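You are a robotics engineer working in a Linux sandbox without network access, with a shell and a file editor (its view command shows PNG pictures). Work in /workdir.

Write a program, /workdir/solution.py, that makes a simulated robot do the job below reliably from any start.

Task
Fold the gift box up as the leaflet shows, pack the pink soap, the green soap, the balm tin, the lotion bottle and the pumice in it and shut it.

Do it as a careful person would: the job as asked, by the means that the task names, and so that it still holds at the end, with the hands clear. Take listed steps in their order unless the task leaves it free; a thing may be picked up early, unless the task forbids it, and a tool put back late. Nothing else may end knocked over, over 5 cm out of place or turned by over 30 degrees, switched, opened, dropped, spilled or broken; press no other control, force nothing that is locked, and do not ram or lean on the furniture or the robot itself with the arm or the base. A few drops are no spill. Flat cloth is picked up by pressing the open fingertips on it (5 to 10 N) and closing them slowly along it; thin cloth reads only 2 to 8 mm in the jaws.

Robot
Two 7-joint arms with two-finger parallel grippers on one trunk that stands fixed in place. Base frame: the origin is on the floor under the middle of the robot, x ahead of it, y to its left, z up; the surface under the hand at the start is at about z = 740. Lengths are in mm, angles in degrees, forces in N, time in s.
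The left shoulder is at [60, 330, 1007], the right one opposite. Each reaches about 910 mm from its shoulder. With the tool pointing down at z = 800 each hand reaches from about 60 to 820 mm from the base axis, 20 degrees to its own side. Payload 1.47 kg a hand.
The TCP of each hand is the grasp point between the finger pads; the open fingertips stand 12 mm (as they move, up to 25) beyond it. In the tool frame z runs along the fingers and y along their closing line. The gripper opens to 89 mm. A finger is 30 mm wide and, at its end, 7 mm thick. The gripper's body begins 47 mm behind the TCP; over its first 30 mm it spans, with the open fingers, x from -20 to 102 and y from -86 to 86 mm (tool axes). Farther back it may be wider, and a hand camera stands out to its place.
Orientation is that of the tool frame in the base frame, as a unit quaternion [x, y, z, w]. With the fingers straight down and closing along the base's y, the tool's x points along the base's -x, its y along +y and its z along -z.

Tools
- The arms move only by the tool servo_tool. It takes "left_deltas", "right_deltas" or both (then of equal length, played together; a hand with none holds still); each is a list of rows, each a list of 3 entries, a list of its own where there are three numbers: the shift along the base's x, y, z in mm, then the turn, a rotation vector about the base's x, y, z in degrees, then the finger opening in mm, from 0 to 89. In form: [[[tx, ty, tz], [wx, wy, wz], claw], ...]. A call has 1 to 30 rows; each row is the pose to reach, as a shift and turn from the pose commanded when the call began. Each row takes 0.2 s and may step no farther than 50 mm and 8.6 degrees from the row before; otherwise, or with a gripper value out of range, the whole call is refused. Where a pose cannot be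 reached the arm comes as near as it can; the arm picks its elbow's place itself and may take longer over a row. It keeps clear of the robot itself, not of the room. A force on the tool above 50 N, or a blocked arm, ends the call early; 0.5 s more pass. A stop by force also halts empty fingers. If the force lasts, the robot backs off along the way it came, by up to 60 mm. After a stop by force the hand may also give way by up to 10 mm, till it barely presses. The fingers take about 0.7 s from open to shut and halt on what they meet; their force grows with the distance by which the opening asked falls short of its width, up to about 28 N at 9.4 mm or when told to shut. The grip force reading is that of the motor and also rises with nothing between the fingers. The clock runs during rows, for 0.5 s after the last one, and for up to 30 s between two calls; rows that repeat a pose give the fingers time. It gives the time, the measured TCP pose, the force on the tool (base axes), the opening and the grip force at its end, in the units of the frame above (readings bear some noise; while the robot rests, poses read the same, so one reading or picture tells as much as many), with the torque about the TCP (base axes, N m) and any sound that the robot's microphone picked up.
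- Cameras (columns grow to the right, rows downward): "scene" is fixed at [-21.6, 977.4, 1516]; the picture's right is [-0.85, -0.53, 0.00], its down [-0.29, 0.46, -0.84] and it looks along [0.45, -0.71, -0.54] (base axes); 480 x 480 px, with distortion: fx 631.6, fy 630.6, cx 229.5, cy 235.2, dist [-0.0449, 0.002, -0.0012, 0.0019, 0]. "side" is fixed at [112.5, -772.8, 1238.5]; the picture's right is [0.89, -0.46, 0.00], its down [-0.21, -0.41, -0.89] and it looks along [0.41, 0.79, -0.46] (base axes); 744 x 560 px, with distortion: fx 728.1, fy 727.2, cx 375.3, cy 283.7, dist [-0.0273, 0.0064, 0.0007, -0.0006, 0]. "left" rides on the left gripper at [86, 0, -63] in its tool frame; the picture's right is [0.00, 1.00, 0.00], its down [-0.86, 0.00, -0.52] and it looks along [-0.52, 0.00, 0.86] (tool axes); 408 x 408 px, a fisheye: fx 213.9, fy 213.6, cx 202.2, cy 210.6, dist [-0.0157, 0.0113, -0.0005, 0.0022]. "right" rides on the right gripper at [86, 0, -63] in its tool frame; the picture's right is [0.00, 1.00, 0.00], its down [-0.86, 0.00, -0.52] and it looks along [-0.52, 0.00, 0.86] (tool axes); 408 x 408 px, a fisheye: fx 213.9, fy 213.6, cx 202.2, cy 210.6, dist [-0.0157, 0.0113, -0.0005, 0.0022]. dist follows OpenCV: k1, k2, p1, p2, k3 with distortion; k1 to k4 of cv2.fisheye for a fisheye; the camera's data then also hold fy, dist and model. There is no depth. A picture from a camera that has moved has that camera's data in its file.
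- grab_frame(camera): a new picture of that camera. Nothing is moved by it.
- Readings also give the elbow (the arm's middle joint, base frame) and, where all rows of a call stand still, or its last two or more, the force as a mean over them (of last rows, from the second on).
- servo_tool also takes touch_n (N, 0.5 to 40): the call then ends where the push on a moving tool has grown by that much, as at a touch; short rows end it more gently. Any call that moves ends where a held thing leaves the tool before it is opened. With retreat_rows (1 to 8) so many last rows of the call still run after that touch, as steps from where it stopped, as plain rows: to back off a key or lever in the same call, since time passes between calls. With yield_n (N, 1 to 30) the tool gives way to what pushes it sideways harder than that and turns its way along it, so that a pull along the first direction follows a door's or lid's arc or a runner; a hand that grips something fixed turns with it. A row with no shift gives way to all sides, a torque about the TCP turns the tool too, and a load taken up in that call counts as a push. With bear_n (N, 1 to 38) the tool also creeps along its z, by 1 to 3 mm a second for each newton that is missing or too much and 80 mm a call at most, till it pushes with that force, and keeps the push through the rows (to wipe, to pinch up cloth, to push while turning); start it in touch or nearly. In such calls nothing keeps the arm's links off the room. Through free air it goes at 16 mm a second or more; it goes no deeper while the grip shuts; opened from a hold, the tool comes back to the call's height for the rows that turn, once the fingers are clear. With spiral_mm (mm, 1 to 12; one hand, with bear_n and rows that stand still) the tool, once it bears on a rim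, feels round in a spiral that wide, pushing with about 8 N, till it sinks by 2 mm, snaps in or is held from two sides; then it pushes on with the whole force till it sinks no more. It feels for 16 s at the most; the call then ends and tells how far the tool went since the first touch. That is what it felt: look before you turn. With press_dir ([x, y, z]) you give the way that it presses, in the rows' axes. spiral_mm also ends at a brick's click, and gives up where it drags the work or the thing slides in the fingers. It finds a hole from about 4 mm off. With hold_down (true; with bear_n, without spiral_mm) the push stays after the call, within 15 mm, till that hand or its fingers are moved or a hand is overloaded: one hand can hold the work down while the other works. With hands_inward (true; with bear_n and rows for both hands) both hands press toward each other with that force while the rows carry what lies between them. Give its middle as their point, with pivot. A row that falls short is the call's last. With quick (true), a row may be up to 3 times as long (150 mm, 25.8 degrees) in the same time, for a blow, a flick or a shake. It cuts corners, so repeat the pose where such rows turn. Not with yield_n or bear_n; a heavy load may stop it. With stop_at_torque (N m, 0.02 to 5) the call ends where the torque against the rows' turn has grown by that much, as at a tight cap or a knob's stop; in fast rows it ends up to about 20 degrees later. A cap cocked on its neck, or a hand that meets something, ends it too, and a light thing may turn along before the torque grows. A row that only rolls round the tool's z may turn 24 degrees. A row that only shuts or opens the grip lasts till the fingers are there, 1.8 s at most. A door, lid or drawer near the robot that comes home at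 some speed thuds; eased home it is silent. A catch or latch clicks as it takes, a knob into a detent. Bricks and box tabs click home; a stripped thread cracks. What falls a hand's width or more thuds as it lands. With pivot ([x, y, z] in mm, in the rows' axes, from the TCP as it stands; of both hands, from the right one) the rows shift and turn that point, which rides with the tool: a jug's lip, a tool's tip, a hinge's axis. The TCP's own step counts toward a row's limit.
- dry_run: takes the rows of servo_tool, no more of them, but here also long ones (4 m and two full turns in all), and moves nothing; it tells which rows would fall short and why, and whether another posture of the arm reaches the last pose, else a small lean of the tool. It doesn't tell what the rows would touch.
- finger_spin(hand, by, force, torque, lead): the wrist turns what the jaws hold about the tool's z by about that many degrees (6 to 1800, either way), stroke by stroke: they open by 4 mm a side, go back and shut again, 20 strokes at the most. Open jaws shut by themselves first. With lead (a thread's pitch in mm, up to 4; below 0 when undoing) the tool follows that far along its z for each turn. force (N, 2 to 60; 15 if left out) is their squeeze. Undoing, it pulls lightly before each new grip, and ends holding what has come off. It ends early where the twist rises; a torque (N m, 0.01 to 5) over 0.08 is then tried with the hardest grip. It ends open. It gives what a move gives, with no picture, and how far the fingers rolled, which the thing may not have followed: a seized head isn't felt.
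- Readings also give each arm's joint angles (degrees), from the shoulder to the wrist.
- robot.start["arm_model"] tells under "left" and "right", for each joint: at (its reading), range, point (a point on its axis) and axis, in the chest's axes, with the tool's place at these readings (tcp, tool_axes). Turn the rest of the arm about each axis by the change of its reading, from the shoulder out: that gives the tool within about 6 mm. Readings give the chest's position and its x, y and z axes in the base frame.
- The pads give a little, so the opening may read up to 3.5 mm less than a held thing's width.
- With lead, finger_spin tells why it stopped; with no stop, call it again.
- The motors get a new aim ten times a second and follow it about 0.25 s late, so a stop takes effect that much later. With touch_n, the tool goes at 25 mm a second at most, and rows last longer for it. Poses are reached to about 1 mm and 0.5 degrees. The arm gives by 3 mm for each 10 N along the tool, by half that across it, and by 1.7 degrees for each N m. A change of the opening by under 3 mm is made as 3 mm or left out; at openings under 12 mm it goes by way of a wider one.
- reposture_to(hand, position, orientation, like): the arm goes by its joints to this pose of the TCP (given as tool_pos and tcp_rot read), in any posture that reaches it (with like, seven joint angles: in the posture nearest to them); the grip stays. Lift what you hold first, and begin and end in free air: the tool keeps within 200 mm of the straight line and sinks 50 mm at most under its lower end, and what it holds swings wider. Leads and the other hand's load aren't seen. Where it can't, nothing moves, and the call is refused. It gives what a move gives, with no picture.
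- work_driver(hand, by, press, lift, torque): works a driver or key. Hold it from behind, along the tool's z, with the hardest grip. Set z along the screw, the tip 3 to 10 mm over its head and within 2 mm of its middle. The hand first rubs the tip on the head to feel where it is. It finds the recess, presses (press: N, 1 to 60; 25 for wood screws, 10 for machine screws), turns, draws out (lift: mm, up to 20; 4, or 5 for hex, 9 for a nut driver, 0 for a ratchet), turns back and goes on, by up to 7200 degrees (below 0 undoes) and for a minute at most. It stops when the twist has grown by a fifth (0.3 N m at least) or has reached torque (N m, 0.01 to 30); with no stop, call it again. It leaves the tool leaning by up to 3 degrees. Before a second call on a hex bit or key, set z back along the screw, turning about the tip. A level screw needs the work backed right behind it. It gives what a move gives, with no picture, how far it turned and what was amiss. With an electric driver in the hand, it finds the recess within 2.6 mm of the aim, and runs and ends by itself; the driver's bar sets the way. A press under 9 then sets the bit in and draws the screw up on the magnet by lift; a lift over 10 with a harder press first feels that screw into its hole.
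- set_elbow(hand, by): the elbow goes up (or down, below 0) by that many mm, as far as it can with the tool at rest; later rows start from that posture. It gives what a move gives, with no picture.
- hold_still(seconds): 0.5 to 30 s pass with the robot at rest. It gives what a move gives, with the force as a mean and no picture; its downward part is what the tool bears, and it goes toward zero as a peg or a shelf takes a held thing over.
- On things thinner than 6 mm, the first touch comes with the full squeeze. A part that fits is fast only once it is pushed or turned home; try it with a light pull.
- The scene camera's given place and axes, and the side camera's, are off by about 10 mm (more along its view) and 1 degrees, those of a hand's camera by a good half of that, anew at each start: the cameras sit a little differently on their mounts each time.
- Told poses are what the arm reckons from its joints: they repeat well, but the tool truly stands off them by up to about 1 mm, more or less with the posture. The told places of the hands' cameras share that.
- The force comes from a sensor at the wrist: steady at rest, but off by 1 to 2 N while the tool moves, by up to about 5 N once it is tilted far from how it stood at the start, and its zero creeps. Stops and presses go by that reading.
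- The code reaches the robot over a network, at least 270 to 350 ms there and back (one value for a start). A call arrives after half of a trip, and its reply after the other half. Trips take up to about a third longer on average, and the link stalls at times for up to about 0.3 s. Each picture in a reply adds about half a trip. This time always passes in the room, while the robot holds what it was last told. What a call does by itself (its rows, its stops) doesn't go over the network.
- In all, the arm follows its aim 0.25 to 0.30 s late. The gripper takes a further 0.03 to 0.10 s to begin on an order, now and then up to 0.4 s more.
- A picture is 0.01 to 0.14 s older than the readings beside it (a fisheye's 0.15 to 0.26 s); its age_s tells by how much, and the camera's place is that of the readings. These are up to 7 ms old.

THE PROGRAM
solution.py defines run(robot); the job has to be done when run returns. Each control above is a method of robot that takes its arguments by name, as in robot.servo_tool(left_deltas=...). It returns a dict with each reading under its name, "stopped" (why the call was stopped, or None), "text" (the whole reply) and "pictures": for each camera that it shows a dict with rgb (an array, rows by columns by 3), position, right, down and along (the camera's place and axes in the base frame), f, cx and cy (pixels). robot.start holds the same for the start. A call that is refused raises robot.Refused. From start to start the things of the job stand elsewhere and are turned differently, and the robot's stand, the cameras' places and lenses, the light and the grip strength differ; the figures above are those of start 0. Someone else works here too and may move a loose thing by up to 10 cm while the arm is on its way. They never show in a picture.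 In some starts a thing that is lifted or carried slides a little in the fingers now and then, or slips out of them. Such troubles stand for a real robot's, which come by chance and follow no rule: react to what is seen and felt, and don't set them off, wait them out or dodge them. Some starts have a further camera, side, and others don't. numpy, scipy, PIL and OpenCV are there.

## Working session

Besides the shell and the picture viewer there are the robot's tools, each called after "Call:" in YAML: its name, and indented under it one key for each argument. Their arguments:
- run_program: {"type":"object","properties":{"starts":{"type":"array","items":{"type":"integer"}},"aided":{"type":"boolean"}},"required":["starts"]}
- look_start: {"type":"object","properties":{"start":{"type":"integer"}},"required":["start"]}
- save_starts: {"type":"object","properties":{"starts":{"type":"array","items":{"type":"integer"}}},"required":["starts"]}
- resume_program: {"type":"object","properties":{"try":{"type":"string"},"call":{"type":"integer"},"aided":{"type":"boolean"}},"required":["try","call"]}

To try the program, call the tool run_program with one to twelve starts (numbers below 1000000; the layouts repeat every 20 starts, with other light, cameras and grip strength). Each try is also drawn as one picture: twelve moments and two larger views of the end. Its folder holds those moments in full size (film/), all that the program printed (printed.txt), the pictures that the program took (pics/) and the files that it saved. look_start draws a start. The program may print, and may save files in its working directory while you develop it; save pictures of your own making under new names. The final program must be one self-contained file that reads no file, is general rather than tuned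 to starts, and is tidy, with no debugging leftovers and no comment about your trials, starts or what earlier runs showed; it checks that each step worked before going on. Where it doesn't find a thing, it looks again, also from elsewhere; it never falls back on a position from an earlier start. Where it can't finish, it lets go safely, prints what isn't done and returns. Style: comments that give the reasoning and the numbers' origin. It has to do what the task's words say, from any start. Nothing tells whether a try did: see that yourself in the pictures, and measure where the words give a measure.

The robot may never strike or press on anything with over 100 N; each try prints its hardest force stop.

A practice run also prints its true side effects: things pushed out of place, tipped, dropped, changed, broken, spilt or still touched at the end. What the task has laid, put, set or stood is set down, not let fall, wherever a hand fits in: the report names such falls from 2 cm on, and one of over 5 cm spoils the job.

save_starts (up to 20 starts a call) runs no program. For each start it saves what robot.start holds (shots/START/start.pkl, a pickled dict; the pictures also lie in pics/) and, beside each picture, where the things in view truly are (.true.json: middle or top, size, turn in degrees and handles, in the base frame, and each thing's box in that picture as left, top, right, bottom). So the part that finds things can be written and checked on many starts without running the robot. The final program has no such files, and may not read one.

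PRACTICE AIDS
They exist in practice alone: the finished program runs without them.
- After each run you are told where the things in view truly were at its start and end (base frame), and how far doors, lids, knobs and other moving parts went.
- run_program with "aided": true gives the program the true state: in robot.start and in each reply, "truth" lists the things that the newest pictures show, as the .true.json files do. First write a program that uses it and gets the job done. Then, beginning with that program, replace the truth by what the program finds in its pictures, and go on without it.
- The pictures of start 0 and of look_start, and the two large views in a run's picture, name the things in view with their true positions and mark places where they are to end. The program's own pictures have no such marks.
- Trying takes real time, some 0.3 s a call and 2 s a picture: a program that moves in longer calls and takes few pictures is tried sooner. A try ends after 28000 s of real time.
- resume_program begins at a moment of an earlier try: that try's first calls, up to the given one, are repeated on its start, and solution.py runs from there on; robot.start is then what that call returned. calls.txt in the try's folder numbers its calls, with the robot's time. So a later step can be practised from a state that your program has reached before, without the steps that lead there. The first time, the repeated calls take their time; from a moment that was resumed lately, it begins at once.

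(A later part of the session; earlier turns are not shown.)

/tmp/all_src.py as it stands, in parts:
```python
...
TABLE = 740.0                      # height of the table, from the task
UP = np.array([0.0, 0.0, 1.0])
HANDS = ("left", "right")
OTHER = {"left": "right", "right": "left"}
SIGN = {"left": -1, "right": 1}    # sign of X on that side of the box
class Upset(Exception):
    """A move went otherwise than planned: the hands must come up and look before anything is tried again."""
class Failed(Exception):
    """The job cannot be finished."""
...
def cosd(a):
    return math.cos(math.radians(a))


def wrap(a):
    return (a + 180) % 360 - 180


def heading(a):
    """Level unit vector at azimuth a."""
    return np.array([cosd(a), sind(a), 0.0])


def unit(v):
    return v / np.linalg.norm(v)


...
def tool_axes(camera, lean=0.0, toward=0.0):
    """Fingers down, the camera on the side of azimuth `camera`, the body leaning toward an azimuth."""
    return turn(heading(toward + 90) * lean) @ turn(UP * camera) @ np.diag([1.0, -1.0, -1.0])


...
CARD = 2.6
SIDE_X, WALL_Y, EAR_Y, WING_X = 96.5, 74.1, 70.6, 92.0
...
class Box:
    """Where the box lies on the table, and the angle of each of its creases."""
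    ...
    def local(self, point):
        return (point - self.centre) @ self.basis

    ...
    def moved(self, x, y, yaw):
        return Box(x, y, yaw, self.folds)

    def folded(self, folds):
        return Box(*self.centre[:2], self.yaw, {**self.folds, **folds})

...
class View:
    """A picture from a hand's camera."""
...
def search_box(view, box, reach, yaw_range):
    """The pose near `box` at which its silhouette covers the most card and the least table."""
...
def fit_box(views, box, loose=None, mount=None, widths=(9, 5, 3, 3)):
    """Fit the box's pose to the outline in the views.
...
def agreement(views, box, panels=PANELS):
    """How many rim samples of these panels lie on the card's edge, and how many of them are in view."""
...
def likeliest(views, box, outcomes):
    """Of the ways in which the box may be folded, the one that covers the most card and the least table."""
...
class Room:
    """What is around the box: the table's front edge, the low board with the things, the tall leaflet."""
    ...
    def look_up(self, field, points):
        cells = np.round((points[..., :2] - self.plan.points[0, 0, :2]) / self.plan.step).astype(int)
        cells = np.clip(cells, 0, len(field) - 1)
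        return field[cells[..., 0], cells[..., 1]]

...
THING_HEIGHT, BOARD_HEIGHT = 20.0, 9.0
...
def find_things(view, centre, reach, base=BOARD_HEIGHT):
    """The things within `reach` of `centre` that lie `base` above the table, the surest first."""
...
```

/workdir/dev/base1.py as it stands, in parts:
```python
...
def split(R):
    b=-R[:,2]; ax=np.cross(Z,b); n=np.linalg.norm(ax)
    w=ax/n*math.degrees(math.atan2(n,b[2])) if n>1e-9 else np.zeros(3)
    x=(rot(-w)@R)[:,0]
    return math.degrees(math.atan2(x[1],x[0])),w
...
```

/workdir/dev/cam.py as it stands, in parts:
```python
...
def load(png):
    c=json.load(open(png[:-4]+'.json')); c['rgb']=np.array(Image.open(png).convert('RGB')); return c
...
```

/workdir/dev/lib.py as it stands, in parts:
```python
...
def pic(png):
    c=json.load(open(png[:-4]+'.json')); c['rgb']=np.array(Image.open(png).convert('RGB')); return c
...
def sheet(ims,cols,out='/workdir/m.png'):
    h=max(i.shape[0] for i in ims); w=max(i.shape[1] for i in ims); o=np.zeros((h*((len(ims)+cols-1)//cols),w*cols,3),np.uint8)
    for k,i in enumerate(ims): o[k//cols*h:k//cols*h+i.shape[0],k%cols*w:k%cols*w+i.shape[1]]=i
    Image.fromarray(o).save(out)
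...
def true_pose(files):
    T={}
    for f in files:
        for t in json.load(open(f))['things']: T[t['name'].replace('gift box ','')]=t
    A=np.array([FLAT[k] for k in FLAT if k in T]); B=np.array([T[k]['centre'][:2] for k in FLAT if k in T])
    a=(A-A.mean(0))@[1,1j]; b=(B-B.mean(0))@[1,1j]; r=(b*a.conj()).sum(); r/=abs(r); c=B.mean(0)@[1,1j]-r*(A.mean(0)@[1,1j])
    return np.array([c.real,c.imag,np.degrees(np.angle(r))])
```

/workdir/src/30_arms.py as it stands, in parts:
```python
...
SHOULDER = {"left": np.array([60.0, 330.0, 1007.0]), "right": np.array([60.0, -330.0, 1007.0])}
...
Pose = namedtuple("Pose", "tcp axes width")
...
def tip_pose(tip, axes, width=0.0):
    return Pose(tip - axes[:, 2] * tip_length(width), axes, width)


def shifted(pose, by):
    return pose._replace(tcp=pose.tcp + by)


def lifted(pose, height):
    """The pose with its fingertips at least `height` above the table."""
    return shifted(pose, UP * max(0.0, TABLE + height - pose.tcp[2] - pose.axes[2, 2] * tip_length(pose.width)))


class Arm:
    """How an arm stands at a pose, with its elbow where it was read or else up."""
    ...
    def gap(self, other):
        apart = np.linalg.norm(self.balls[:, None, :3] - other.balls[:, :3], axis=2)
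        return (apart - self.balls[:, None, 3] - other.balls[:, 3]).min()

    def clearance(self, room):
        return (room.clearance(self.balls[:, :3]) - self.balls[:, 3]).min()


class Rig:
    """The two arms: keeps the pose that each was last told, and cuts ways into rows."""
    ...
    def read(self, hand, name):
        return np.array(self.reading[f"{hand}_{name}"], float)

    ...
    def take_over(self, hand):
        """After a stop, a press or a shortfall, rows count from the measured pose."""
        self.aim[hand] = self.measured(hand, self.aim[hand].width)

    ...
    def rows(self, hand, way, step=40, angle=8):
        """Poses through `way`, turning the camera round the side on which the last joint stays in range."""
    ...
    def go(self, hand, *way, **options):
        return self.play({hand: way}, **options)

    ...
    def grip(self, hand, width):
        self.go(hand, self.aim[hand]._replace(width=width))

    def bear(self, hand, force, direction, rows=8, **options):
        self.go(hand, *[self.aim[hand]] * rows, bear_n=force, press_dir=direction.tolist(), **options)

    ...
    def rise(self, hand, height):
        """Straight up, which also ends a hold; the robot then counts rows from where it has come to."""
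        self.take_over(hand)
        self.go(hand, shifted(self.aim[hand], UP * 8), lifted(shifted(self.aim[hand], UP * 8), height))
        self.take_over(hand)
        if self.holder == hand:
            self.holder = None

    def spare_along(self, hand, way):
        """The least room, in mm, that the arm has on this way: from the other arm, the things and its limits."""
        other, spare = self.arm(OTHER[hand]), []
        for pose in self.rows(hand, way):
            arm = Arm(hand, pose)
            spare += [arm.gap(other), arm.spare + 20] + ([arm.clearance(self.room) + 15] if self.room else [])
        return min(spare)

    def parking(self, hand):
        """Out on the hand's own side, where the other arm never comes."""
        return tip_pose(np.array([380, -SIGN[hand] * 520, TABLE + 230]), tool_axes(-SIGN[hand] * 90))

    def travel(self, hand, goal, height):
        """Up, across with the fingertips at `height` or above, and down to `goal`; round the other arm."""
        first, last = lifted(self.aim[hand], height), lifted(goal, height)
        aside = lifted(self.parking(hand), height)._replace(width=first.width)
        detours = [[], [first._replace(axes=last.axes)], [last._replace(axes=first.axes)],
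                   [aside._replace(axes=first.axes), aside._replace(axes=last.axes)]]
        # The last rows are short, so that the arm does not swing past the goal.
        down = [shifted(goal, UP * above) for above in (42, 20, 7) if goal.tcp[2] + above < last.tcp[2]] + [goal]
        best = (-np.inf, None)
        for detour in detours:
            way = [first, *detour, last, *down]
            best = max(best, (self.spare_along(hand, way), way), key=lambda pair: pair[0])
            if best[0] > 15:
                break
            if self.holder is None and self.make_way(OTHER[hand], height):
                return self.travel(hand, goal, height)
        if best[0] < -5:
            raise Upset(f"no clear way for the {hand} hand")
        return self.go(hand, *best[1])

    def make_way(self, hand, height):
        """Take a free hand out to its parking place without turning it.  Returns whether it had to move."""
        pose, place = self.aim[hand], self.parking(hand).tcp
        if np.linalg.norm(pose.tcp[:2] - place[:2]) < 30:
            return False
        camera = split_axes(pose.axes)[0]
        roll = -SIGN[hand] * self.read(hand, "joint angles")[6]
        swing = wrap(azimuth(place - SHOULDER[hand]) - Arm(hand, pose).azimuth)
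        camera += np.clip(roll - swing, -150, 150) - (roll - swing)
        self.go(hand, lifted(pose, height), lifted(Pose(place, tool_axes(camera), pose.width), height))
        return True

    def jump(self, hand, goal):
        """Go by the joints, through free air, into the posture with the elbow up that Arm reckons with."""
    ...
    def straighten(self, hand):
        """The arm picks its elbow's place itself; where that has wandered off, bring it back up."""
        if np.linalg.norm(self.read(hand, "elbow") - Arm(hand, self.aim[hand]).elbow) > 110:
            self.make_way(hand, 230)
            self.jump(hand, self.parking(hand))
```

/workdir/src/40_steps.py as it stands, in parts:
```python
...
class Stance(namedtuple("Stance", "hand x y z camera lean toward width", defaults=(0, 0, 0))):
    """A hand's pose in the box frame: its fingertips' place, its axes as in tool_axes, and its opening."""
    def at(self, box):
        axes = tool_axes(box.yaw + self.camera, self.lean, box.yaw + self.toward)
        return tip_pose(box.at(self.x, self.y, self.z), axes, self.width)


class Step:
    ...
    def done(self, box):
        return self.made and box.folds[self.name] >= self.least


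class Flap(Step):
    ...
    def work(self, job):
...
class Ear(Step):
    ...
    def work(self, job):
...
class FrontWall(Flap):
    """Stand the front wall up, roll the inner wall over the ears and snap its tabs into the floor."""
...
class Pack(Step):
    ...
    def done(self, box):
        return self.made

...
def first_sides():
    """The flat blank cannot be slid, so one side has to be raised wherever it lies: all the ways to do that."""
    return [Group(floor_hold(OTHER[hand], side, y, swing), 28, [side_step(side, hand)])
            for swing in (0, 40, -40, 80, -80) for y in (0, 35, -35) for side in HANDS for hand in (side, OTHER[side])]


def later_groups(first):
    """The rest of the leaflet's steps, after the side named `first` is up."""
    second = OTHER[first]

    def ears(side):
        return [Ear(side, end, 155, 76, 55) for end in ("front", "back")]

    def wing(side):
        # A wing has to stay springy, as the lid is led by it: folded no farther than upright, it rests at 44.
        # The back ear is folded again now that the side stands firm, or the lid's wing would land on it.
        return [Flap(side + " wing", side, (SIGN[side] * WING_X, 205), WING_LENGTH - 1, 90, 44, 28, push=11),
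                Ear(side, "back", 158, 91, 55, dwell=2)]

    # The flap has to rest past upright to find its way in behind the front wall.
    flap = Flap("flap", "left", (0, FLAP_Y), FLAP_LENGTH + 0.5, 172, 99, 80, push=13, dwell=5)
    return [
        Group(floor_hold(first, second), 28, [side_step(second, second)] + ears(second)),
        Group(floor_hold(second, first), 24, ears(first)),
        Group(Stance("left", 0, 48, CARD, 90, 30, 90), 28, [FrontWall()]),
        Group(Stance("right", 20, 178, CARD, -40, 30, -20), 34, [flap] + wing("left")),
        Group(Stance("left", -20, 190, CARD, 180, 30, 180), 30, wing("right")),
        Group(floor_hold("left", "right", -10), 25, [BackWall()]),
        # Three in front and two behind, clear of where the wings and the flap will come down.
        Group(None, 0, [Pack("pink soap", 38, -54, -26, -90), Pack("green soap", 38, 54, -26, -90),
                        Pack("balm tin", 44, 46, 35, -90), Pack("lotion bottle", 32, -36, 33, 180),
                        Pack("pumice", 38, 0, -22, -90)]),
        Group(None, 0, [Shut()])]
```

```bash
cd /workdir; python3 - <<'E'
p='src/40_steps.py'; s=open(p).read()
s=s.replace('Stance("left", 0, 48, CARD, 90, 30, 90), 28','Stance("left", 0, 48, CARD, 118, 28, 118), 28')
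s=s.replace('Stance("right", 20, 178, CARD, -40, 30, -20), 34','Stance("right", 40, 172, CARD, -40, 30, -22), 34')
s=s.replace('Stance("left", -20, 190, CARD, 180, 30, 180), 30','Stance("left", -20, 190, CARD, 180, 25, 180), 30')
open(p,'w').write(s)

p='src/30_arms.py'; s=open(p).read()
a=s.index("    def travel("); b=s.index("    def make_way")
s=s[:a]+'''    def travel(self, hand, goal, height):
        """Up, across with the fingertips at `height` or above, and down to `goal`; round the other arm."""
        first, last = lifted(self.aim[hand], height), lifted(goal, height)
        aside = lifted(self.parking(hand), height)._replace(width=first.width)
        detours = [[], [first._replace(axes=last.axes)], [last._replace(axes=first.axes)],
                   [aside._replace(axes=first.axes), aside._replace(axes=last.axes)]]
        best = (-np.inf, None)
        for detour in detours:
            way = [first, *detour, last] + self.descent(last, goal)
            best = max(best, (self.spare_along(hand, way), way), key=lambda pair: pair[0])
            if best[0] > 15:
                break
            if self.holder is None and self.make_way(OTHER[hand], height):
                return self.travel(hand, goal, height)
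        if best[0] < -5:
            raise Upset(f"there is no clear way for the {hand} hand")
        self.go(hand, *best[1])

    @staticmethod
    def descent(start, goal):
        """The last rows are short, so that the arm does not swing past the goal."""
        return [shifted(goal, UP * above) for above in (42, 20, 7, 0) if goal.tcp[2] + above < start.tcp[2] - 1]

    def approach(self, hand, goal):
        """Across at the present height and down to a goal that is near."""
        above = shifted(goal, UP * max(0, self.aim[hand].tcp[2] - goal.tcp[2]))
        self.go(hand, above, *self.descent(above, goal))

'''+s[b:]
open(p,'w').write(s)
E
cat > src/50_plan.py <<'E'
# ---------------------------------------------------------------- where to work

def arm_spare(arm, room):
    """In mm; a degree of the last joint's travel, which ends at 175, counts for two."""
    return min(arm.spare, 2 * (160 - abs(arm.roll)), arm.clearance(room) - 8)


def spares(group, box, room):
    """Everything that this group of steps could run short of with the box here, in mm."""
    yield room.clearance(box.place()).min() - 8
    holder = group.holder and Arm(group.holder.hand, group.holder.at(box))
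    if holder:
        yield arm_spare(holder, room)
    for step in group.steps:
        for stance in step.stances:
            arm = Arm(stance.hand, stance.at(box))
            yield arm_spare(arm, room)
            if holder and stance.hand != group.holder.hand:
                yield 3 * (arm.gap(holder) - 5)
            if stance.z == 0:                            # the finger feels for the table there
                yield box.at(stance.x, stance.y)[0] - room.edge - 25
        yield Arm(step.hand, lifted(step.stances[0].at(box), 130)).spare + 8


def spare(group, box, room, floor=-np.inf):
    """The least of the spares; the count is cut short once that is under `floor`."""
    # The floor stays well on the table, as the box slides a little; each hand stays on its own side.
    least = min(box.at(x, y)[0] for x in (-SIDE_X, SIDE_X) for y in (-WALL_Y, WALL_Y)) - room.edge - 45
    least = min(least, 3 * (42 - abs(wrap(box.yaw + 78))))
    for value in spares(group, box, room):
        least = min(least, value)
        if least < floor:
            break
    return least


def work_places(groups, box, room):
    """Poses for the box, the best first: room for as many of the next groups as can be, and the most of it."""
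    rated = []
    for x in room.edge + np.arange(120, 341, 20):
        for y in range(60, 381, 20):
            for yaw in range(-108, -41, 11):
                trial, least, count = box.moved(x, y, yaw), 20, 0
                for group in groups:
                    value = spare(group, trial, room, 4 if count else -30)
                    if value >= 4 or not count:
                        least = min(least, value)
                    if value < 4:
                        break
                    count += 1
                    trial = trial.folded({name: angle for step in group.steps for name, angle in step.folds.items()})
                cost = np.linalg.norm(trial.centre - box.centre) / 30 + abs(yaw + 80) / 10
                rated.append((count + min(least, 20) / 10 - cost / 20, least, box.moved(x, y, yaw)))
    return [(least, place) for _, least, place in sorted(rated, key=lambda row: -row[0])]


def drag_plan(box, goal, room):
    """The best way to drag the box to `goal` by a raised side: its spare, the jaws' stance and the box's poses."""
    start, end = np.array([*box.centre[:2], box.yaw]), np.array([*goal.centre[:2], box.yaw + wrap(goal.yaw - box.yaw)])
    allowed = min(room.clearance(box.place()).min() - 3, 8)
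    plans = []
    for corner in (start, [*end[:2], start[2]], [*start[:2], end[2]]):
        way = [box.moved(*pose) for pose in (*np.linspace(start, corner, 7), *np.linspace(corner, end, 7))]
        clear = min(room.clearance(place.place()).min() for place in way) - allowed
        for side in (side for side in HANDS if box.folds[side + " side"] > 55):
            for stance in (Stance(hand, SIGN[side] * SIDE_X, 0, 22, camera) for hand in HANDS for camera in (-90, 90)):
                arms = [Arm(stance.hand, stance.at(place)) for place in way]
                if max(abs(np.diff([arm.roll for arm in arms]))) < 90:
                    least = min(clear + 3, *(arm_spare(arm, room) for arm in arms))
                    plans.append((min(least, 3) + 0.01 * min(least, 30) + (stance.hand == side) - len(plans) / 100,
                                  least, stance, way))
    return max(plans, key=lambda plan: plan[0], default=(0, -np.inf, None, None))[1:]


E
cat > src/60_job.py <<'E'
# ---------------------------------------------------------------- the job

class Job:
    def __init__(self, robot):
        self.robot, self.rig = robot, Rig(robot)
        self.mounts = {hand: np.zeros(7) for hand in HANDS}
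        self.box = self.room = None
        self.locked, self.seen, self.groups = set(), {}, []

    def look(self, hand):
        self.rig.go(hand, self.rig.aim[hand])        # pictures lag by up to 0.26 s, so rest a moment first
        return View(hand, self.robot.grab_frame(camera=hand)["pictures"][hand], self.mounts[hand])

    def height(self):
        """At which the fingertips can travel anywhere over the box."""
        return max(130.0, self.box.place()[:, 2].max() - TABLE + 45)

    def survey(self):
        """Find the blank, and calibrate each hand's camera on it from all round."""
        rig = self.rig
        rig.jump("right", Pose(np.array([400.0, -330, 1020]), tool_axes(-90), 89))
        views = {hand: [] for hand in HANDS}
        self.box = Box(450, 170, -70)
        for hand in HANDS:
            for x, y in ((0, 0), (-60, 120), (60, -120)):
                if hand == "left":
                    rig.travel(hand, Pose(self.box.at(0, 60, 280) + [x - 70, y, 0], tool_axes(180), 89), 200)
                    view = self.look(hand)
                    self.box = fit_box([view], search_box(view, self.box, 250, 180))
                    views[hand] = [view]
                middle = self.box.at(0, 60, 270)
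                places = {"left": [(-40, 110, 90), (40, 30, 0), (-20, 330, 90)],
                          "right": [(-30, -400, -90), (-40, -130, -90), (70, -160, 0), (-90, -110, 170)]}[hand]
                for dx, dy, camera in places:
                    tcp = middle + [dx, dy, 0]
                    while Arm(hand, Pose(tcp, tool_axes(camera), 89)).spare < 15:
                        tcp += 10 * unit(SHOULDER[hand] + [300, 0, 0] - tcp)
                    rig.travel(hand, Pose(tcp, tool_axes(camera), 89), 200)
                    views[hand].append(self.look(hand))
                near = views[hand][1]
                self.box = fit_box(views[hand], fit_box([near], search_box(near, self.box, 130, 30)),
                                   mount=self.mounts[hand], widths=(12, 8, 5, 3, 3))
                # Had someone moved the blank between two of the pictures, they would not agree.
                if all(hits >= 0.6 * due for hits, due in (agreement([view], self.box) for view in views[hand])) \
                        and agreement(views[hand], self.box)[0] > 200:
                    break
                views[hand], self.mounts[hand][:] = [], 0
            else:
                raise Failed("the flat box was not found")
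            rig.make_way(hand, 230)
            rig.straighten(hand)
        self.room = rig.room = Room(views["left"] + views["right"], self.box)
        for view in views["right"][:2]:
            self.note(find_things(view, view.position, 350))

    def note(self, things):
        """Keep the likeliest place of each thing; the leaflet and the floor make look-alikes."""
        for thing in things[::-1]:
            if thing.misfit < 12 and thing.place[0] > self.room.edge and self.room.look_up(self.room.tall, thing.place) > 0:
                self.seen[thing.name] = thing.place

    def locate(self, views, steps=()):
        """Fit the box to the views, after telling how these steps came out.  Returns whether it is there."""
        for wide in (False, True):
            box = search_box(views[-1], self.box, 130, 24) if wide else self.box
            if steps:
                box = fit_box(views, box, widths=(9, 5))
            for step in steps:
                if step.outcomes:
                    box = likeliest(views, box, step.outcomes)
            box = fit_box(views, box, {name: 5 for name, angle in box.folds.items() if angle > 5 and name not in self.locked})
            hits, due = agreement(views, box)
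            if hits > 30 and hits > (0.55 if wide else 0.72) * due:
                self.box = box
                return True
        return False

    def inspect(self, steps=()):
        """Let go, and look at the box from both sides."""
        rig = self.rig
        for hand in sorted(HANDS, key=lambda hand: hand == rig.holder):
            rig.rise(hand, self.height())
        for higher in (0, 90):
            views = []
            for hand in sorted(HANDS, key=lambda hand: -abs(rig.tip(hand)[1] - self.box.centre[1])):
                rig.straighten(hand)
                outward = -SIGN[hand] * 90
                tip = self.box.at(0, 40, max(170, self.height()) + higher) + heading(outward) * (125 + higher)
                rig.travel(hand, tip_pose(tip, tool_axes(outward, 15, outward)), self.height())
                views.append(self.look(hand))
            if self.locate(views, steps):
                return
        raise Failed("the box is not to be found any more")

    def make_room(self, groups):
        """Drag the box by a raised side to where the next steps can be done, unless they can be done here."""
        rig = self.rig
        for _ in range(3):
            box, here = self.box, spare(groups[0], self.box, self.room)
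            if here >= 0:
                return
            for least, goal in work_places(groups, box, self.room)[:60]:
                free, stance, way = drag_plan(box, goal, self.room)
                if least > here + 4 and free >= 0:
                    break
            else:
                return
            # The side leans outward; the jaws come down over the middle of the part that they take.
            side = "right side" if stance.x > 0 else "left side"
            wide = stance._replace(x=stance.x + math.copysign(30 * cosd(box.folds[side]), stance.x), width=44).at(box)
            rig.travel(stance.hand, lifted(wide, 60), self.height())
            if rig.spare_along(stance.hand, [stance.at(place) for place in way]) < 15:
                rig.make_way(OTHER[stance.hand], self.height())
            if not rig.go(stance.hand, wide, touch_n=5, step=5):
                rig.grip(stance.hand, 0)
                if 1 < rig.read(stance.hand, "width") < 7:
                    rig.go(stance.hand, *[shifted(stance.at(place), UP) for place in way[1:]], step=15, angle=4)
                rig.grip(stance.hand, 34)
            self.box = way[-1]
            self.inspect()

    def hold(self, stance, force):
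        rig, pose = self.rig, stance.at(self.box)
        rig.travel(stance.hand, lifted(pose, 62), self.height())
        rig.go(stance.hand, lifted(pose, 14), touch_n=5, step=5) or rig.go(stance.hand, shifted(pose, -6 * UP), touch_n=3, step=3)
        if not -1 < rig.tip(stance.hand)[2] - TABLE < 8:
            raise Upset("the holding finger did not come down on the card")
        rig.bear(stance.hand, force, -UP, hold_down=True, yield_n=1)
        rig.holder = stance.hand

    def carry_out(self, group):
        rig = self.rig
        if group.holder:
            self.hold(group.holder, group.force)
        for step in group.steps:
            if step.done(self.box):
                continue
            if group.holder:
                # Seen from right above the spot, the camera's remaining errors matter least.
                rig.travel(step.hand, lifted(step.stances[0].at(self.box), self.height()), self.height())
                if not self.locate([self.look(step.hand)]) or np.linalg.norm(
                        self.box.local(rig.tip(rig.holder))[:2] - group.holder[1:3]) > 12:
                    raise Upset("the box is not under the holding finger as planned")
            step.work(self)
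            step.made, self.box = True, self.box.folded(step.folds)

    def finish(self, choices, later=()):
        """Do one of these groups, the one with the most room, until the pictures show all its steps done."""
        for _ in range(6):
            if len(choices) > 1:
                group = max(choices, key=lambda group: min(20, *spares(group, self.box, self.room)))
            else:
                group = choices[0]
            steps = [step for step in group.steps if not step.done(self.box)]
            try:
                if len(choices) == 1:
                    self.make_room([group, *later])
                self.carry_out(group)
            except Upset as upset:
                print("trying again:", upset)
                self.let_go()
            self.inspect(steps)
            if all(step.done(self.box) for step in group.steps):
                return group
        raise Failed("gave up at the " + next(step.name for step in group.steps if not step.done(self.box)))

    def let_go(self):
        """After an upset: open jaws that hold the card, and come clear."""
        for hand in HANDS:
            self.rig.take_over(hand)
            if self.rig.aim[hand].width < 1 < self.rig.read(hand, "width"):
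                self.rig.grip(hand, 34)

    def find(self, name):
        """Look for a thing from right above: where it was last seen, else wherever the right hand can see."""
        rig = self.rig
        edge = self.room.edge
        for spot in [None, (edge + 230, -200), (edge + 230, self.box.centre[1] - 80), (edge + 130, -400), (edge + 350, -330)]:
            if spot:
                rig.travel("right", self.overhead(np.array([*spot, TABLE]), 260), self.height())
                view = self.look("right")
                self.note(find_things(view, view.position, 350))
            for _ in range(2):
                if name not in self.seen:
                    break
                place = self.seen.pop(name)
                base = BOARD_HEIGHT if self.room.look_up(self.room.low, place) < 0 else 0
                rig.travel("right", self.overhead(place, self.height()), self.height())
                things = find_things(self.look("right"), place, 160, base)
                self.note(things)
                self.near = things
                for thing in things:
                    if thing.name == name and thing.misfit < 12 and np.linalg.norm(thing.place[:2] - place[:2]) < 35:
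                        return thing, base
        raise Failed(f"the {name} was not found")

    def overhead(self, place, height):
        """A pose of the right hand with its camera over `place`, from the side that suits the arm best."""
        poses = [tip_pose(np.array([*(place - 70 * heading(camera))[:2], TABLE + height]), tool_axes(camera), 89)
                 for camera in range(-180, 180, 30)]
        arms = [Arm("right", pose) for pose in poses]
        return max(zip(poses, arms), key=lambda pair: min(arm_spare(pair[1], self.room), 30) - abs(pair[1].roll - 60) / 20)[0]

    def grasp(self, thing, base, width):
        """The pose in which to take a thing across its width, with the fingertips 3 mm above its ground."""
        cameras = range(0, 360, 15) if thing.name == "balm tin" else (thing.yaw, thing.yaw + 180)
        others = np.array([other.place[:2] for other in self.near if np.linalg.norm(other.place - thing.place) > 20] + [[0, 0]])
        raised = self.box.place()

        def merit(pose):
            arm = Arm("right", pose)
            beside = np.linalg.norm(arm.balls[[0, 3], None, :2] - others, axis=2).min() - 45
            walls = (np.linalg.norm(arm.balls[:, None, :3] - raised, axis=2) - arm.balls[:, 3:]).min()
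            return min(20, arm.spare, 2 * (160 - abs(arm.roll)), beside, walls) - abs(arm.roll - 60) / 50

        return max((tip_pose(np.array([*thing.place[:2], TABLE + base + 3]), tool_axes(camera), width) for camera in cameras),
                   key=merit)

    def carry(self, slot):
        """Low, so that a thing which slips out falls little: beside the box first, then over its wall."""
        rig, box = self.rig, self.box
        low, high = BOARD_HEIGHT + THING_HEIGHT + 16, 66
        above = lifted(slot.at(box), high)
        if np.abs(box.local(rig.tip("right"))[:2]).max() > SIDE_X:
            first, beside = lifted(rig.aim["right"], low), slot._replace(x=SIDE_X + 75, z=low).at(box)
            raised = box.place()
            if min((np.linalg.norm(arm.balls[:, None, :3] - raised, axis=2) - arm.balls[:, 3:]).min() for arm in
                   (Arm("right", pose) for pose in rig.rows("right", [first, beside]))) < 12:
                low = high = self.height()
            rig.go("right", lifted(first, low), step=15)
            rig.go("right", lifted(beside, low), step=30)
        rig.go("right", lifted(rig.aim["right"], high), lifted(above, high), above, lifted(slot.at(box), 32), step=20)

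    def look_inside(self):
        """The names of the things that lie in the box."""
        self.rig.travel("right", Stance("right", 10, 50, 150, -90, width=89).at(self.box), 150)
        view = self.look("right")
        self.locate([view])
        things = find_things(view, self.box.centre, 130, CARD)
        self.note(things)
        return [thing.name for thing in things if (abs(self.box.local(thing.place)[:2]) < [SIDE_X, WALL_Y]).all()]

    def run(self):
        self.survey()
        first = self.finish(first_sides()).steps[0].name.split()[0]
        self.groups = later_groups(first)
        while self.groups:
            group = self.finish(self.groups[:1], self.groups[1:])
            if isinstance(group.steps[0], FrontWall):
                self.box, self.locked = self.box.folded(FrontWall.LOCKED), set(FrontWall.LOCKED)
            self.groups.pop(0)


def run(robot):
    job = Job(robot)
    try:
        job.run()
    except (Failed, Upset, robot.Refused) as error:
        print("not done:", error)
E
cat > dev/t_plan.py <<'E'
exec(open('/workdir/dev/lib.py').read())
import pickle
cal=pickle.load(open('/workdir/dev/cal.pkl','rb'))
try: rooms=pickle.load(open('/workdir/dev/rooms.pkl','rb'))
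except Exception:
    rooms={}
    for s in range(20):
        tp=true_pose(glob.glob(f'/workdir/shots/{s}/pics/*.true.json'))
        if s in cal: V=[View(h,pic(f),cal[s][h]) for h in HANDS for f in sorted(glob.glob(f'/workdir/runs/043_start{s}/pics/*_{h}.png'))[:5]]
        else: V=[View(h,pic(f'/workdir/shots/{s}/pics/000_{h}.png'),np.zeros(7)) for h in HANDS]
        rooms[s]=(Room(V,Box(*tp)),tp)
    pickle.dump(rooms,open('/workdir/dev/rooms.pkl','wb'))
for s in map(int,sys.argv[1:]):
    room,tp=rooms[s]; box=Box(*tp); t0=time.time()
    g=max(first_sides(),key=lambda g:min(20,*spares(g,box,room))); st=g.steps[0]
    o=f"{s} edge {room.edge:.0f} {tp.round()} first {st.name} by {st.hand} y{g.holder.y} t{g.holder.toward} {min(spares(g,box,room)):.0f}"
    box=box.folded(st.folds); G=later_groups(st.name.split()[0])
    for k in range(len(G)):
        here=spare(G[k],box,room)
        if here<0:
            for i,(least,goal) in enumerate(work_places(G[k:],box,room)[:60]):
                free,stance,way=drag_plan(box,goal,room)
                if least>here+4 and free>=0: o+=f"\n     {k}: #{i} ->({goal.centre[0]:.0f},{goal.centre[1]:.0f},{goal.yaw}) {stance.hand[0]}{np.sign(stance.x):+.0f} c{stance.camera} f{free:.0f} "; box=goal; break
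            else: o+=f"\n     {k}: NO DRAG "
        o+=f" [{spare(G[k],box,room):.0f}]"
        for q in G[k].steps: box=box.folded(q.folds)
    print(o,f'{time.time()-t0:.0f}s',flush=True)
E
python3 dev/t_plan.py; (python3 dev/t_plan.py 0 1 2 3 4 5 6 7 8 9 > /tmp/a.txt &  python3 dev/t_plan.py 10 11 12 13 14 15 16 17 18 19 > /tmp/b.txt; wait); cat /tmp/a.txt /tmp/b.txt
```

```text
0 edge 282 [453. 130. -54.] first left side by left y0 t0 26 [9]
     1: #0 ->(462,120,-75) l-1 c90 f33  [30]
     2: #0 ->(502,240,-64) l-1 c-90 f6  [10]
     3: #0 ->(422,240,-86) l-1 c90 f18  [14]
     4: #0 ->(442,140,-97) l-1 c90 f78  [30] [22] [30] [30] 11s
1 edge 234 [415. 181. -68.] first left side by left y0 t0 34 [28]
     1: #0 ->(414,200,-97) l-1 c90 f30  [24]
     2: #0 ->(454,280,-64) l-1 c90 f7  [11]
     3: #0 ->(414,240,-75) l-1 c90 f12  [19]
     4: #0 ->(394,220,-97) l-1 c90 f55  [15] [18] [16] [26] 11s
2 edge 231 [ 433.  160. -115.] first left side by left y0 t40 62
     0: #0 ->(471,160,-75) l-1 c90 f41  [27] [36] [24]
     3: #0 ->(391,140,-86) l-1 c90 f41  [33] [34] [22] [34] [34] 13s
3 edge 228 [479. 242. -57.] first left side by left y0 t0 29
     0: #0 ->(428,240,-86) l-1 c90 f26  [22] [14]
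     2: #0 ->(448,280,-64) l-1 c90 f29  [17]
     3: #0 ->(408,240,-75) l-1 c90 f54  [22]
     4: #0 ->(368,280,-97) l-1 c90 f55  [10]
     5: #0 ->(368,240,-97) l-1 c90 f25  [7] [10] [10] 17s
4 edge 282 [478. 228. -66.] first left side by left y0 t0 18
     0: #0 ->(462,200,-86) l-1 c90 f21  [27] [37]
     2: #0 ->(522,80,-86) l-1 c90 f20  [17]
     3: #0 ->(422,200,-97) l-1 c90 f20  [4] [10] [7] [10] [10] 11s
5 edge 231 [371. 322. -73.] first left side by left y0 t0 51
     0: #0 ->(391,260,-86) l-1 c90 f43  [19]
     1: #0 ->(471,260,-75) l-1 c90 f29  [15] [24]
     3: #0 ->(391,260,-75) l-1 c90 f29  [18]
     4: #0 ->(371,300,-97) l-1 c90 f55  [6]
     5: #0 ->(391,300,-108) l-1 c90 f28  [7]
     6: #0 ->(391,200,-86) l-1 c90 f28  [25] [25] 22s
6 edge 222 [478. 248. -87.] first left side by left y0 t0 -2
     0: #0 ->(442,220,-86) l-1 c90 f6  [17] [17]
     2: #0 ->(462,260,-75) l-1 c90 f20  [19]
     3: #0 ->(362,180,-86) l-1 c90 f22  [14] [14] [14] [14] [14] 11s
7 edge 327 [ 484.  152. -110.] first left side by left y0 t0 32
     0: #0 ->(487,140,-86) l-1 c90 f35  [33] [34]
     2: #0 ->(567,160,-86) l-1 c90 f12  [9]
     3: #0 ->(487,60,-53) l-1 c90 f10  [-2]
     4: #0 ->(487,160,-108) l-1 c90 f16  [13] [15] [10] [15] 10s
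8 edge 189 [421. 260. -81.] first left side by left y0 t0 65 [2]
     1: #0 ->(449,240,-86) l-1 c90 f54  [34] [24]
     3: #0 ->(349,200,-86) l-1 c90 f40  [30] [34] [22] [34] [23] 10s
9 edge 183 [348. 236. -42.] first right side by right y35 t140 42
     0: #0 ->(423,120,-86) r+1 c90 f30  [16] [27] [17]
     3: #0 ->(343,160,-97) l-1 c90 f30  [23] [21] [30] [30] [26] 10s
10 edge 339 [479. 269. -53.] first left side by left y0 t0 -8
     0: #0 ->(479,240,-97) l-1 c90 f6  [8] [10]
     2: #0 ->(579,180,-75) l-1 c90 f12  [9]
     3: #3 ->(459,240,-86) l-1 c90 f12  [-16]
     4: #0 ->(459,240,-97) l-1 c90 f13  [-22]
     5: #26 ->(459,260,-108) l-1 c90 f4  [-25]
     6: #0 ->(479,160,-86) l-1 c90 f10  [7] [7] 17s
11 edge 225 [366. 291. -63.] first right side by right y0 t180 24
     0: #0 ->(425,300,-86) r+1 c90 f62  [27]
     1: #0 ->(405,260,-86) l-1 c90 f63  [20]
     2: #0 ->(465,260,-75) l-1 c90 f34  [24]
     3: #0 ->(405,260,-75) l-1 c90 f34  [20]
     4: #0 ->(365,240,-86) l-1 c90 f32  [9]
     5: #0 ->(385,300,-108) l-1 c90 f30  [7]
     6: #0 ->(385,200,-86) l-1 c90 f28  [25] [25] 25s
12 edge 282 [462. 222.  17.] first right side by left y0 t180 65
     0: #0 ->(442,220,-86) l+1 c90 f83  [25] [27]
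     2: #0 ->(522,220,-75) l-1 c90 f35  [24]
     3: #0 ->(422,200,-97) l-1 c90 f35  [4] [10] [7] [10] [10] 14s
13 edge 186 [401. 265. -78.] first left side by left y0 t0 35 [5]
     1: #0 ->(426,260,-86) l-1 c90 f33  [16] [16]
     3: #0 ->(346,220,-86) l-1 c90 f33  [23] [34] [12] [34] [25] 9s
14 edge 243 [475. 157. -17.] first right side by left y-35 t180 29
     0: #0 ->(483,140,-75) r+1 c90 f28  [27] [27] [24]
     3: #0 ->(403,120,-86) l-1 c90 f30  [16] [29] [19] [34] [34] 11s
15 edge 177 [431. 297. -91.] first left side by left y0 t0 23
     0: #0 ->(357,260,-75) l-1 c90 f26  [23]
     1: #0 ->(437,260,-86) l-1 c90 f14  [11] [11]
     3: #0 ->(317,260,-86) r+1 c-90 f14  [7] [14] [5] [14] [0] 14s
16 edge 231 [439.  58. -66.] first left side by left y35 t0 24
     0: #0 ->(471,80,-97) l-1 c90 f22  [19] [19] [18]
     3: #0 ->(391,140,-97) l-1 c90 f22  [17] [30] [30] [30] [30] 9s
17 edge 225 [427.  86. -62.] first left side by left y0 t0 13 [5] [1]
     2: #0 ->(465,140,-75) l-1 c90 f28  [24]
     3: #0 ->(385,140,-86) l-1 c90 f28  [29] [34] [22] [34] [34] 7s
18 edge 219 [435. 225. -37.] first right side by right y0 t180 24
     0: #0 ->(459,200,-86) r+1 c90 f40  [30] [29] [17]
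     3: #0 ->(359,200,-86) l-1 c90 f42  [14] [14] [14] [14] [14] 10s
19 edge 231 [ 452.  239. -118.] first left side by left y0 t40 50
     0: #0 ->(471,200,-86) l-1 c90 f31  [18] [28] [17]
     3: #0 ->(371,180,-86) l-1 c90 f31  [14] [14] [14] [14] [14] 10s
```

```bash
cd /workdir; cat > dev/t_lim.py <<'E'
exec(open('/workdir/dev/lib.py').read())
import pickle
rooms=pickle.load(open('/workdir/dev/rooms.pkl','rb'))
def named(group,box,room):
    yield 'rim',room.clearance(box.place()).min()-8
    yield 'edge',min(box.at(x, y)[0] for x in (-SIDE_X, SIDE_X) for y in (-WALL_Y, WALL_Y)) - room.edge - 45
    holder = group.holder and Arm(group.holder.hand, group.holder.at(box))
    def arm(t,a):
        yield t+'.reach',a.spare; yield t+'.roll',2*(160-abs(a.roll)); yield t+'.room',a.clearance(room)-8
    if holder: yield from arm('H',holder)
    for st in group.steps:
        for i,s in enumerate(st.stances):
            a=Arm(s.hand,s.at(box)); t=''.join(w[0] for w in st.name.split())+str(i); yield from arm(t,a)
            if holder and s.hand!=group.holder.hand: yield t+'.gap',3*(a.gap(holder)-5)
            if s.z==0: yield t+'.spot',box.at(s.x,s.y)[0]-room.edge-25
        yield t+'.up',Arm(st.hand, lifted(st.stances[0].at(box), 130)).spare + 8
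for s,poses in ((1,[(454,280,-64),(454,230,-80),(414,240,-75),(394,220,-90)]),(5,[(471,260,-75),(391,260,-75),(391,280,-90)]),(12,[(500,220,-80),(422,200,-90)])):
  room,tp=rooms[s]
  for p in poses:
    box=Box(*p,{'left side':76}); print(s,room.edge,p)
    for k,g in enumerate(later_groups('left')):
        L=sorted(named(g,box,room),key=lambda r:r[1]); seen=set(); o=[]
        for n,v in L:
            if v<8 and (n[:2],n.split('.')[-1]) not in seen: o.append(f'{n} {v:.0f}'); seen.add((n[:2],n.split('.')[-1]))
        if o: print('    ',k,' '.join(o[:6]))
        for q in g.steps: box=box.folded(q.folds)
ims=[]
for s in range(20):
    r,tp=rooms[s]; im=np.full(r.low.shape+(3,),220,np.uint8); im[r.low<0]=(90,90,200); im[r.tall<0]=(200,90,90); im[r.plan.points[:,0,0]<r.edge]=120
    for p in Box(*tp).place(): i,j=((p[:2]-r.plan.points[0,0,:2])/3).astype(int); im[i,j]=0
    im=np.ascontiguousarray(im[::-1,::-1][40:-70,40:-40]); cv2.putText(im,str(s),(5,20),0,.7,(0,0,0),2); ims.append(im)
sheet(ims,5)
E
python3 dev/t_lim.py
```

```text
1 234.0 (454, 280, -64)
     0 rbe1.reach -66 rbe3.up -56
     1 lfe0.reach -4
     3 H.reach -65
     4 rw1.reach -156 rw2.up -146 rbe1.reach -66 rbe3.up -56
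     5 bw2.up -179 bw0.reach -176
     6 lb0.up -65 lb0.reach -60 bt0.up -27 ps0.up -27 bt0.reach -22 ps0.reach -21
     7 l0.reach -111 l6.up -106 l1.reach -12
1 234.0 (454, 230, -80)
     0 rim -5 rbe1.reach -0
     1 rim -5
     2 rim -5 fw0.spot 0
     3 f0.room -34 f2.up -6 f1.room -5 rim -5 f2.room -4 f0.reach 0
     4 rw1.reach -73 rw2.up -57 rbe1.reach -0
     5 bw2.up -97 bw0.reach -93
     6 lb0.up -26 lb0.reach -21 ps0.up 0 ps0.reach 6
     7 l0.reach -17 l6.up -12
1 234.0 (414, 240, -75)
     1 lfe0.reach -26
     2 fw0.spot -36
     4 rw1.reach -66 rw2.up -51
     5 bw2.up -90 bw0.reach -85
     6 lb0.up -13 lb0.reach -7
     7 l0.reach -12 l6.up -7
1 234.0 (394, 220, -90)
     1 lfe0.reach -12
     2 fw0.spot -63
     3 f0.room -28
     5 bw2.up -9 bw0.reach -3
5 231.0 (471, 260, -75)
     0 rbe1.reach -43 rbe3.up -23 rs0.room -2
     3 H.reach -29 f2.up -15 f0.reach -9
     4 rw1.reach -122 rw2.up -107 rbe1.reach -43 rbe3.up -23
     5 bw2.up -145 bw0.reach -141
     6 lb0.up -59 lb0.reach -55 ps0.up -29 ps0.reach -23 bt0.up -11 bt0.reach -6
     7 l0.reach -69 l6.up -64
5 231.0 (391, 260, -75)
     1 lfe0.reach -46
     2 fw0.spot -56
     4 rw1.reach -63 rw2.up -46
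     5 bw2.up -86 bw0.reach -82
     6 lb0.up -18 lb0.reach -12 ps0.up 7
     7 l0.reach -6 l6.up -1
5 231.0 (391, 280, -90)
     0 rfe1.roll 8
     1 lfe1.reach -4
     2 fw0.spot -63 fw3.gap -1
     3 H.roll -4
     4 rw1.reach -22 rw2.up 2
     5 bw2.up -45 bw0.reach -40
     6 lb0.up -34 lb0.reach -29 ps0.up -23 ps0.reach -18
12 282.0 (500, 220, -80)
     0 rbe1.reach -26 rbe3.up -5
     2 fw0.spot -2
     3 f2.up -51 f0.reach -46 f0.room -27 H.reach -11
     4 rw1.reach -104 rw2.up -89 rbe1.reach -26 rbe3.up -5
     5 bw2.up -127 bw0.reach -123
     6 lb0.up -45 lb0.reach -40 ps0.up -16 ps0.reach -10 bt0.up 4
     7 l0.reach -50 l6.up -45
12 282.0 (422, 200, -90)
     2 fw0.spot -83
     4 rw1.reach 5
     5 bw2.up -19 bw0.reach -13
```

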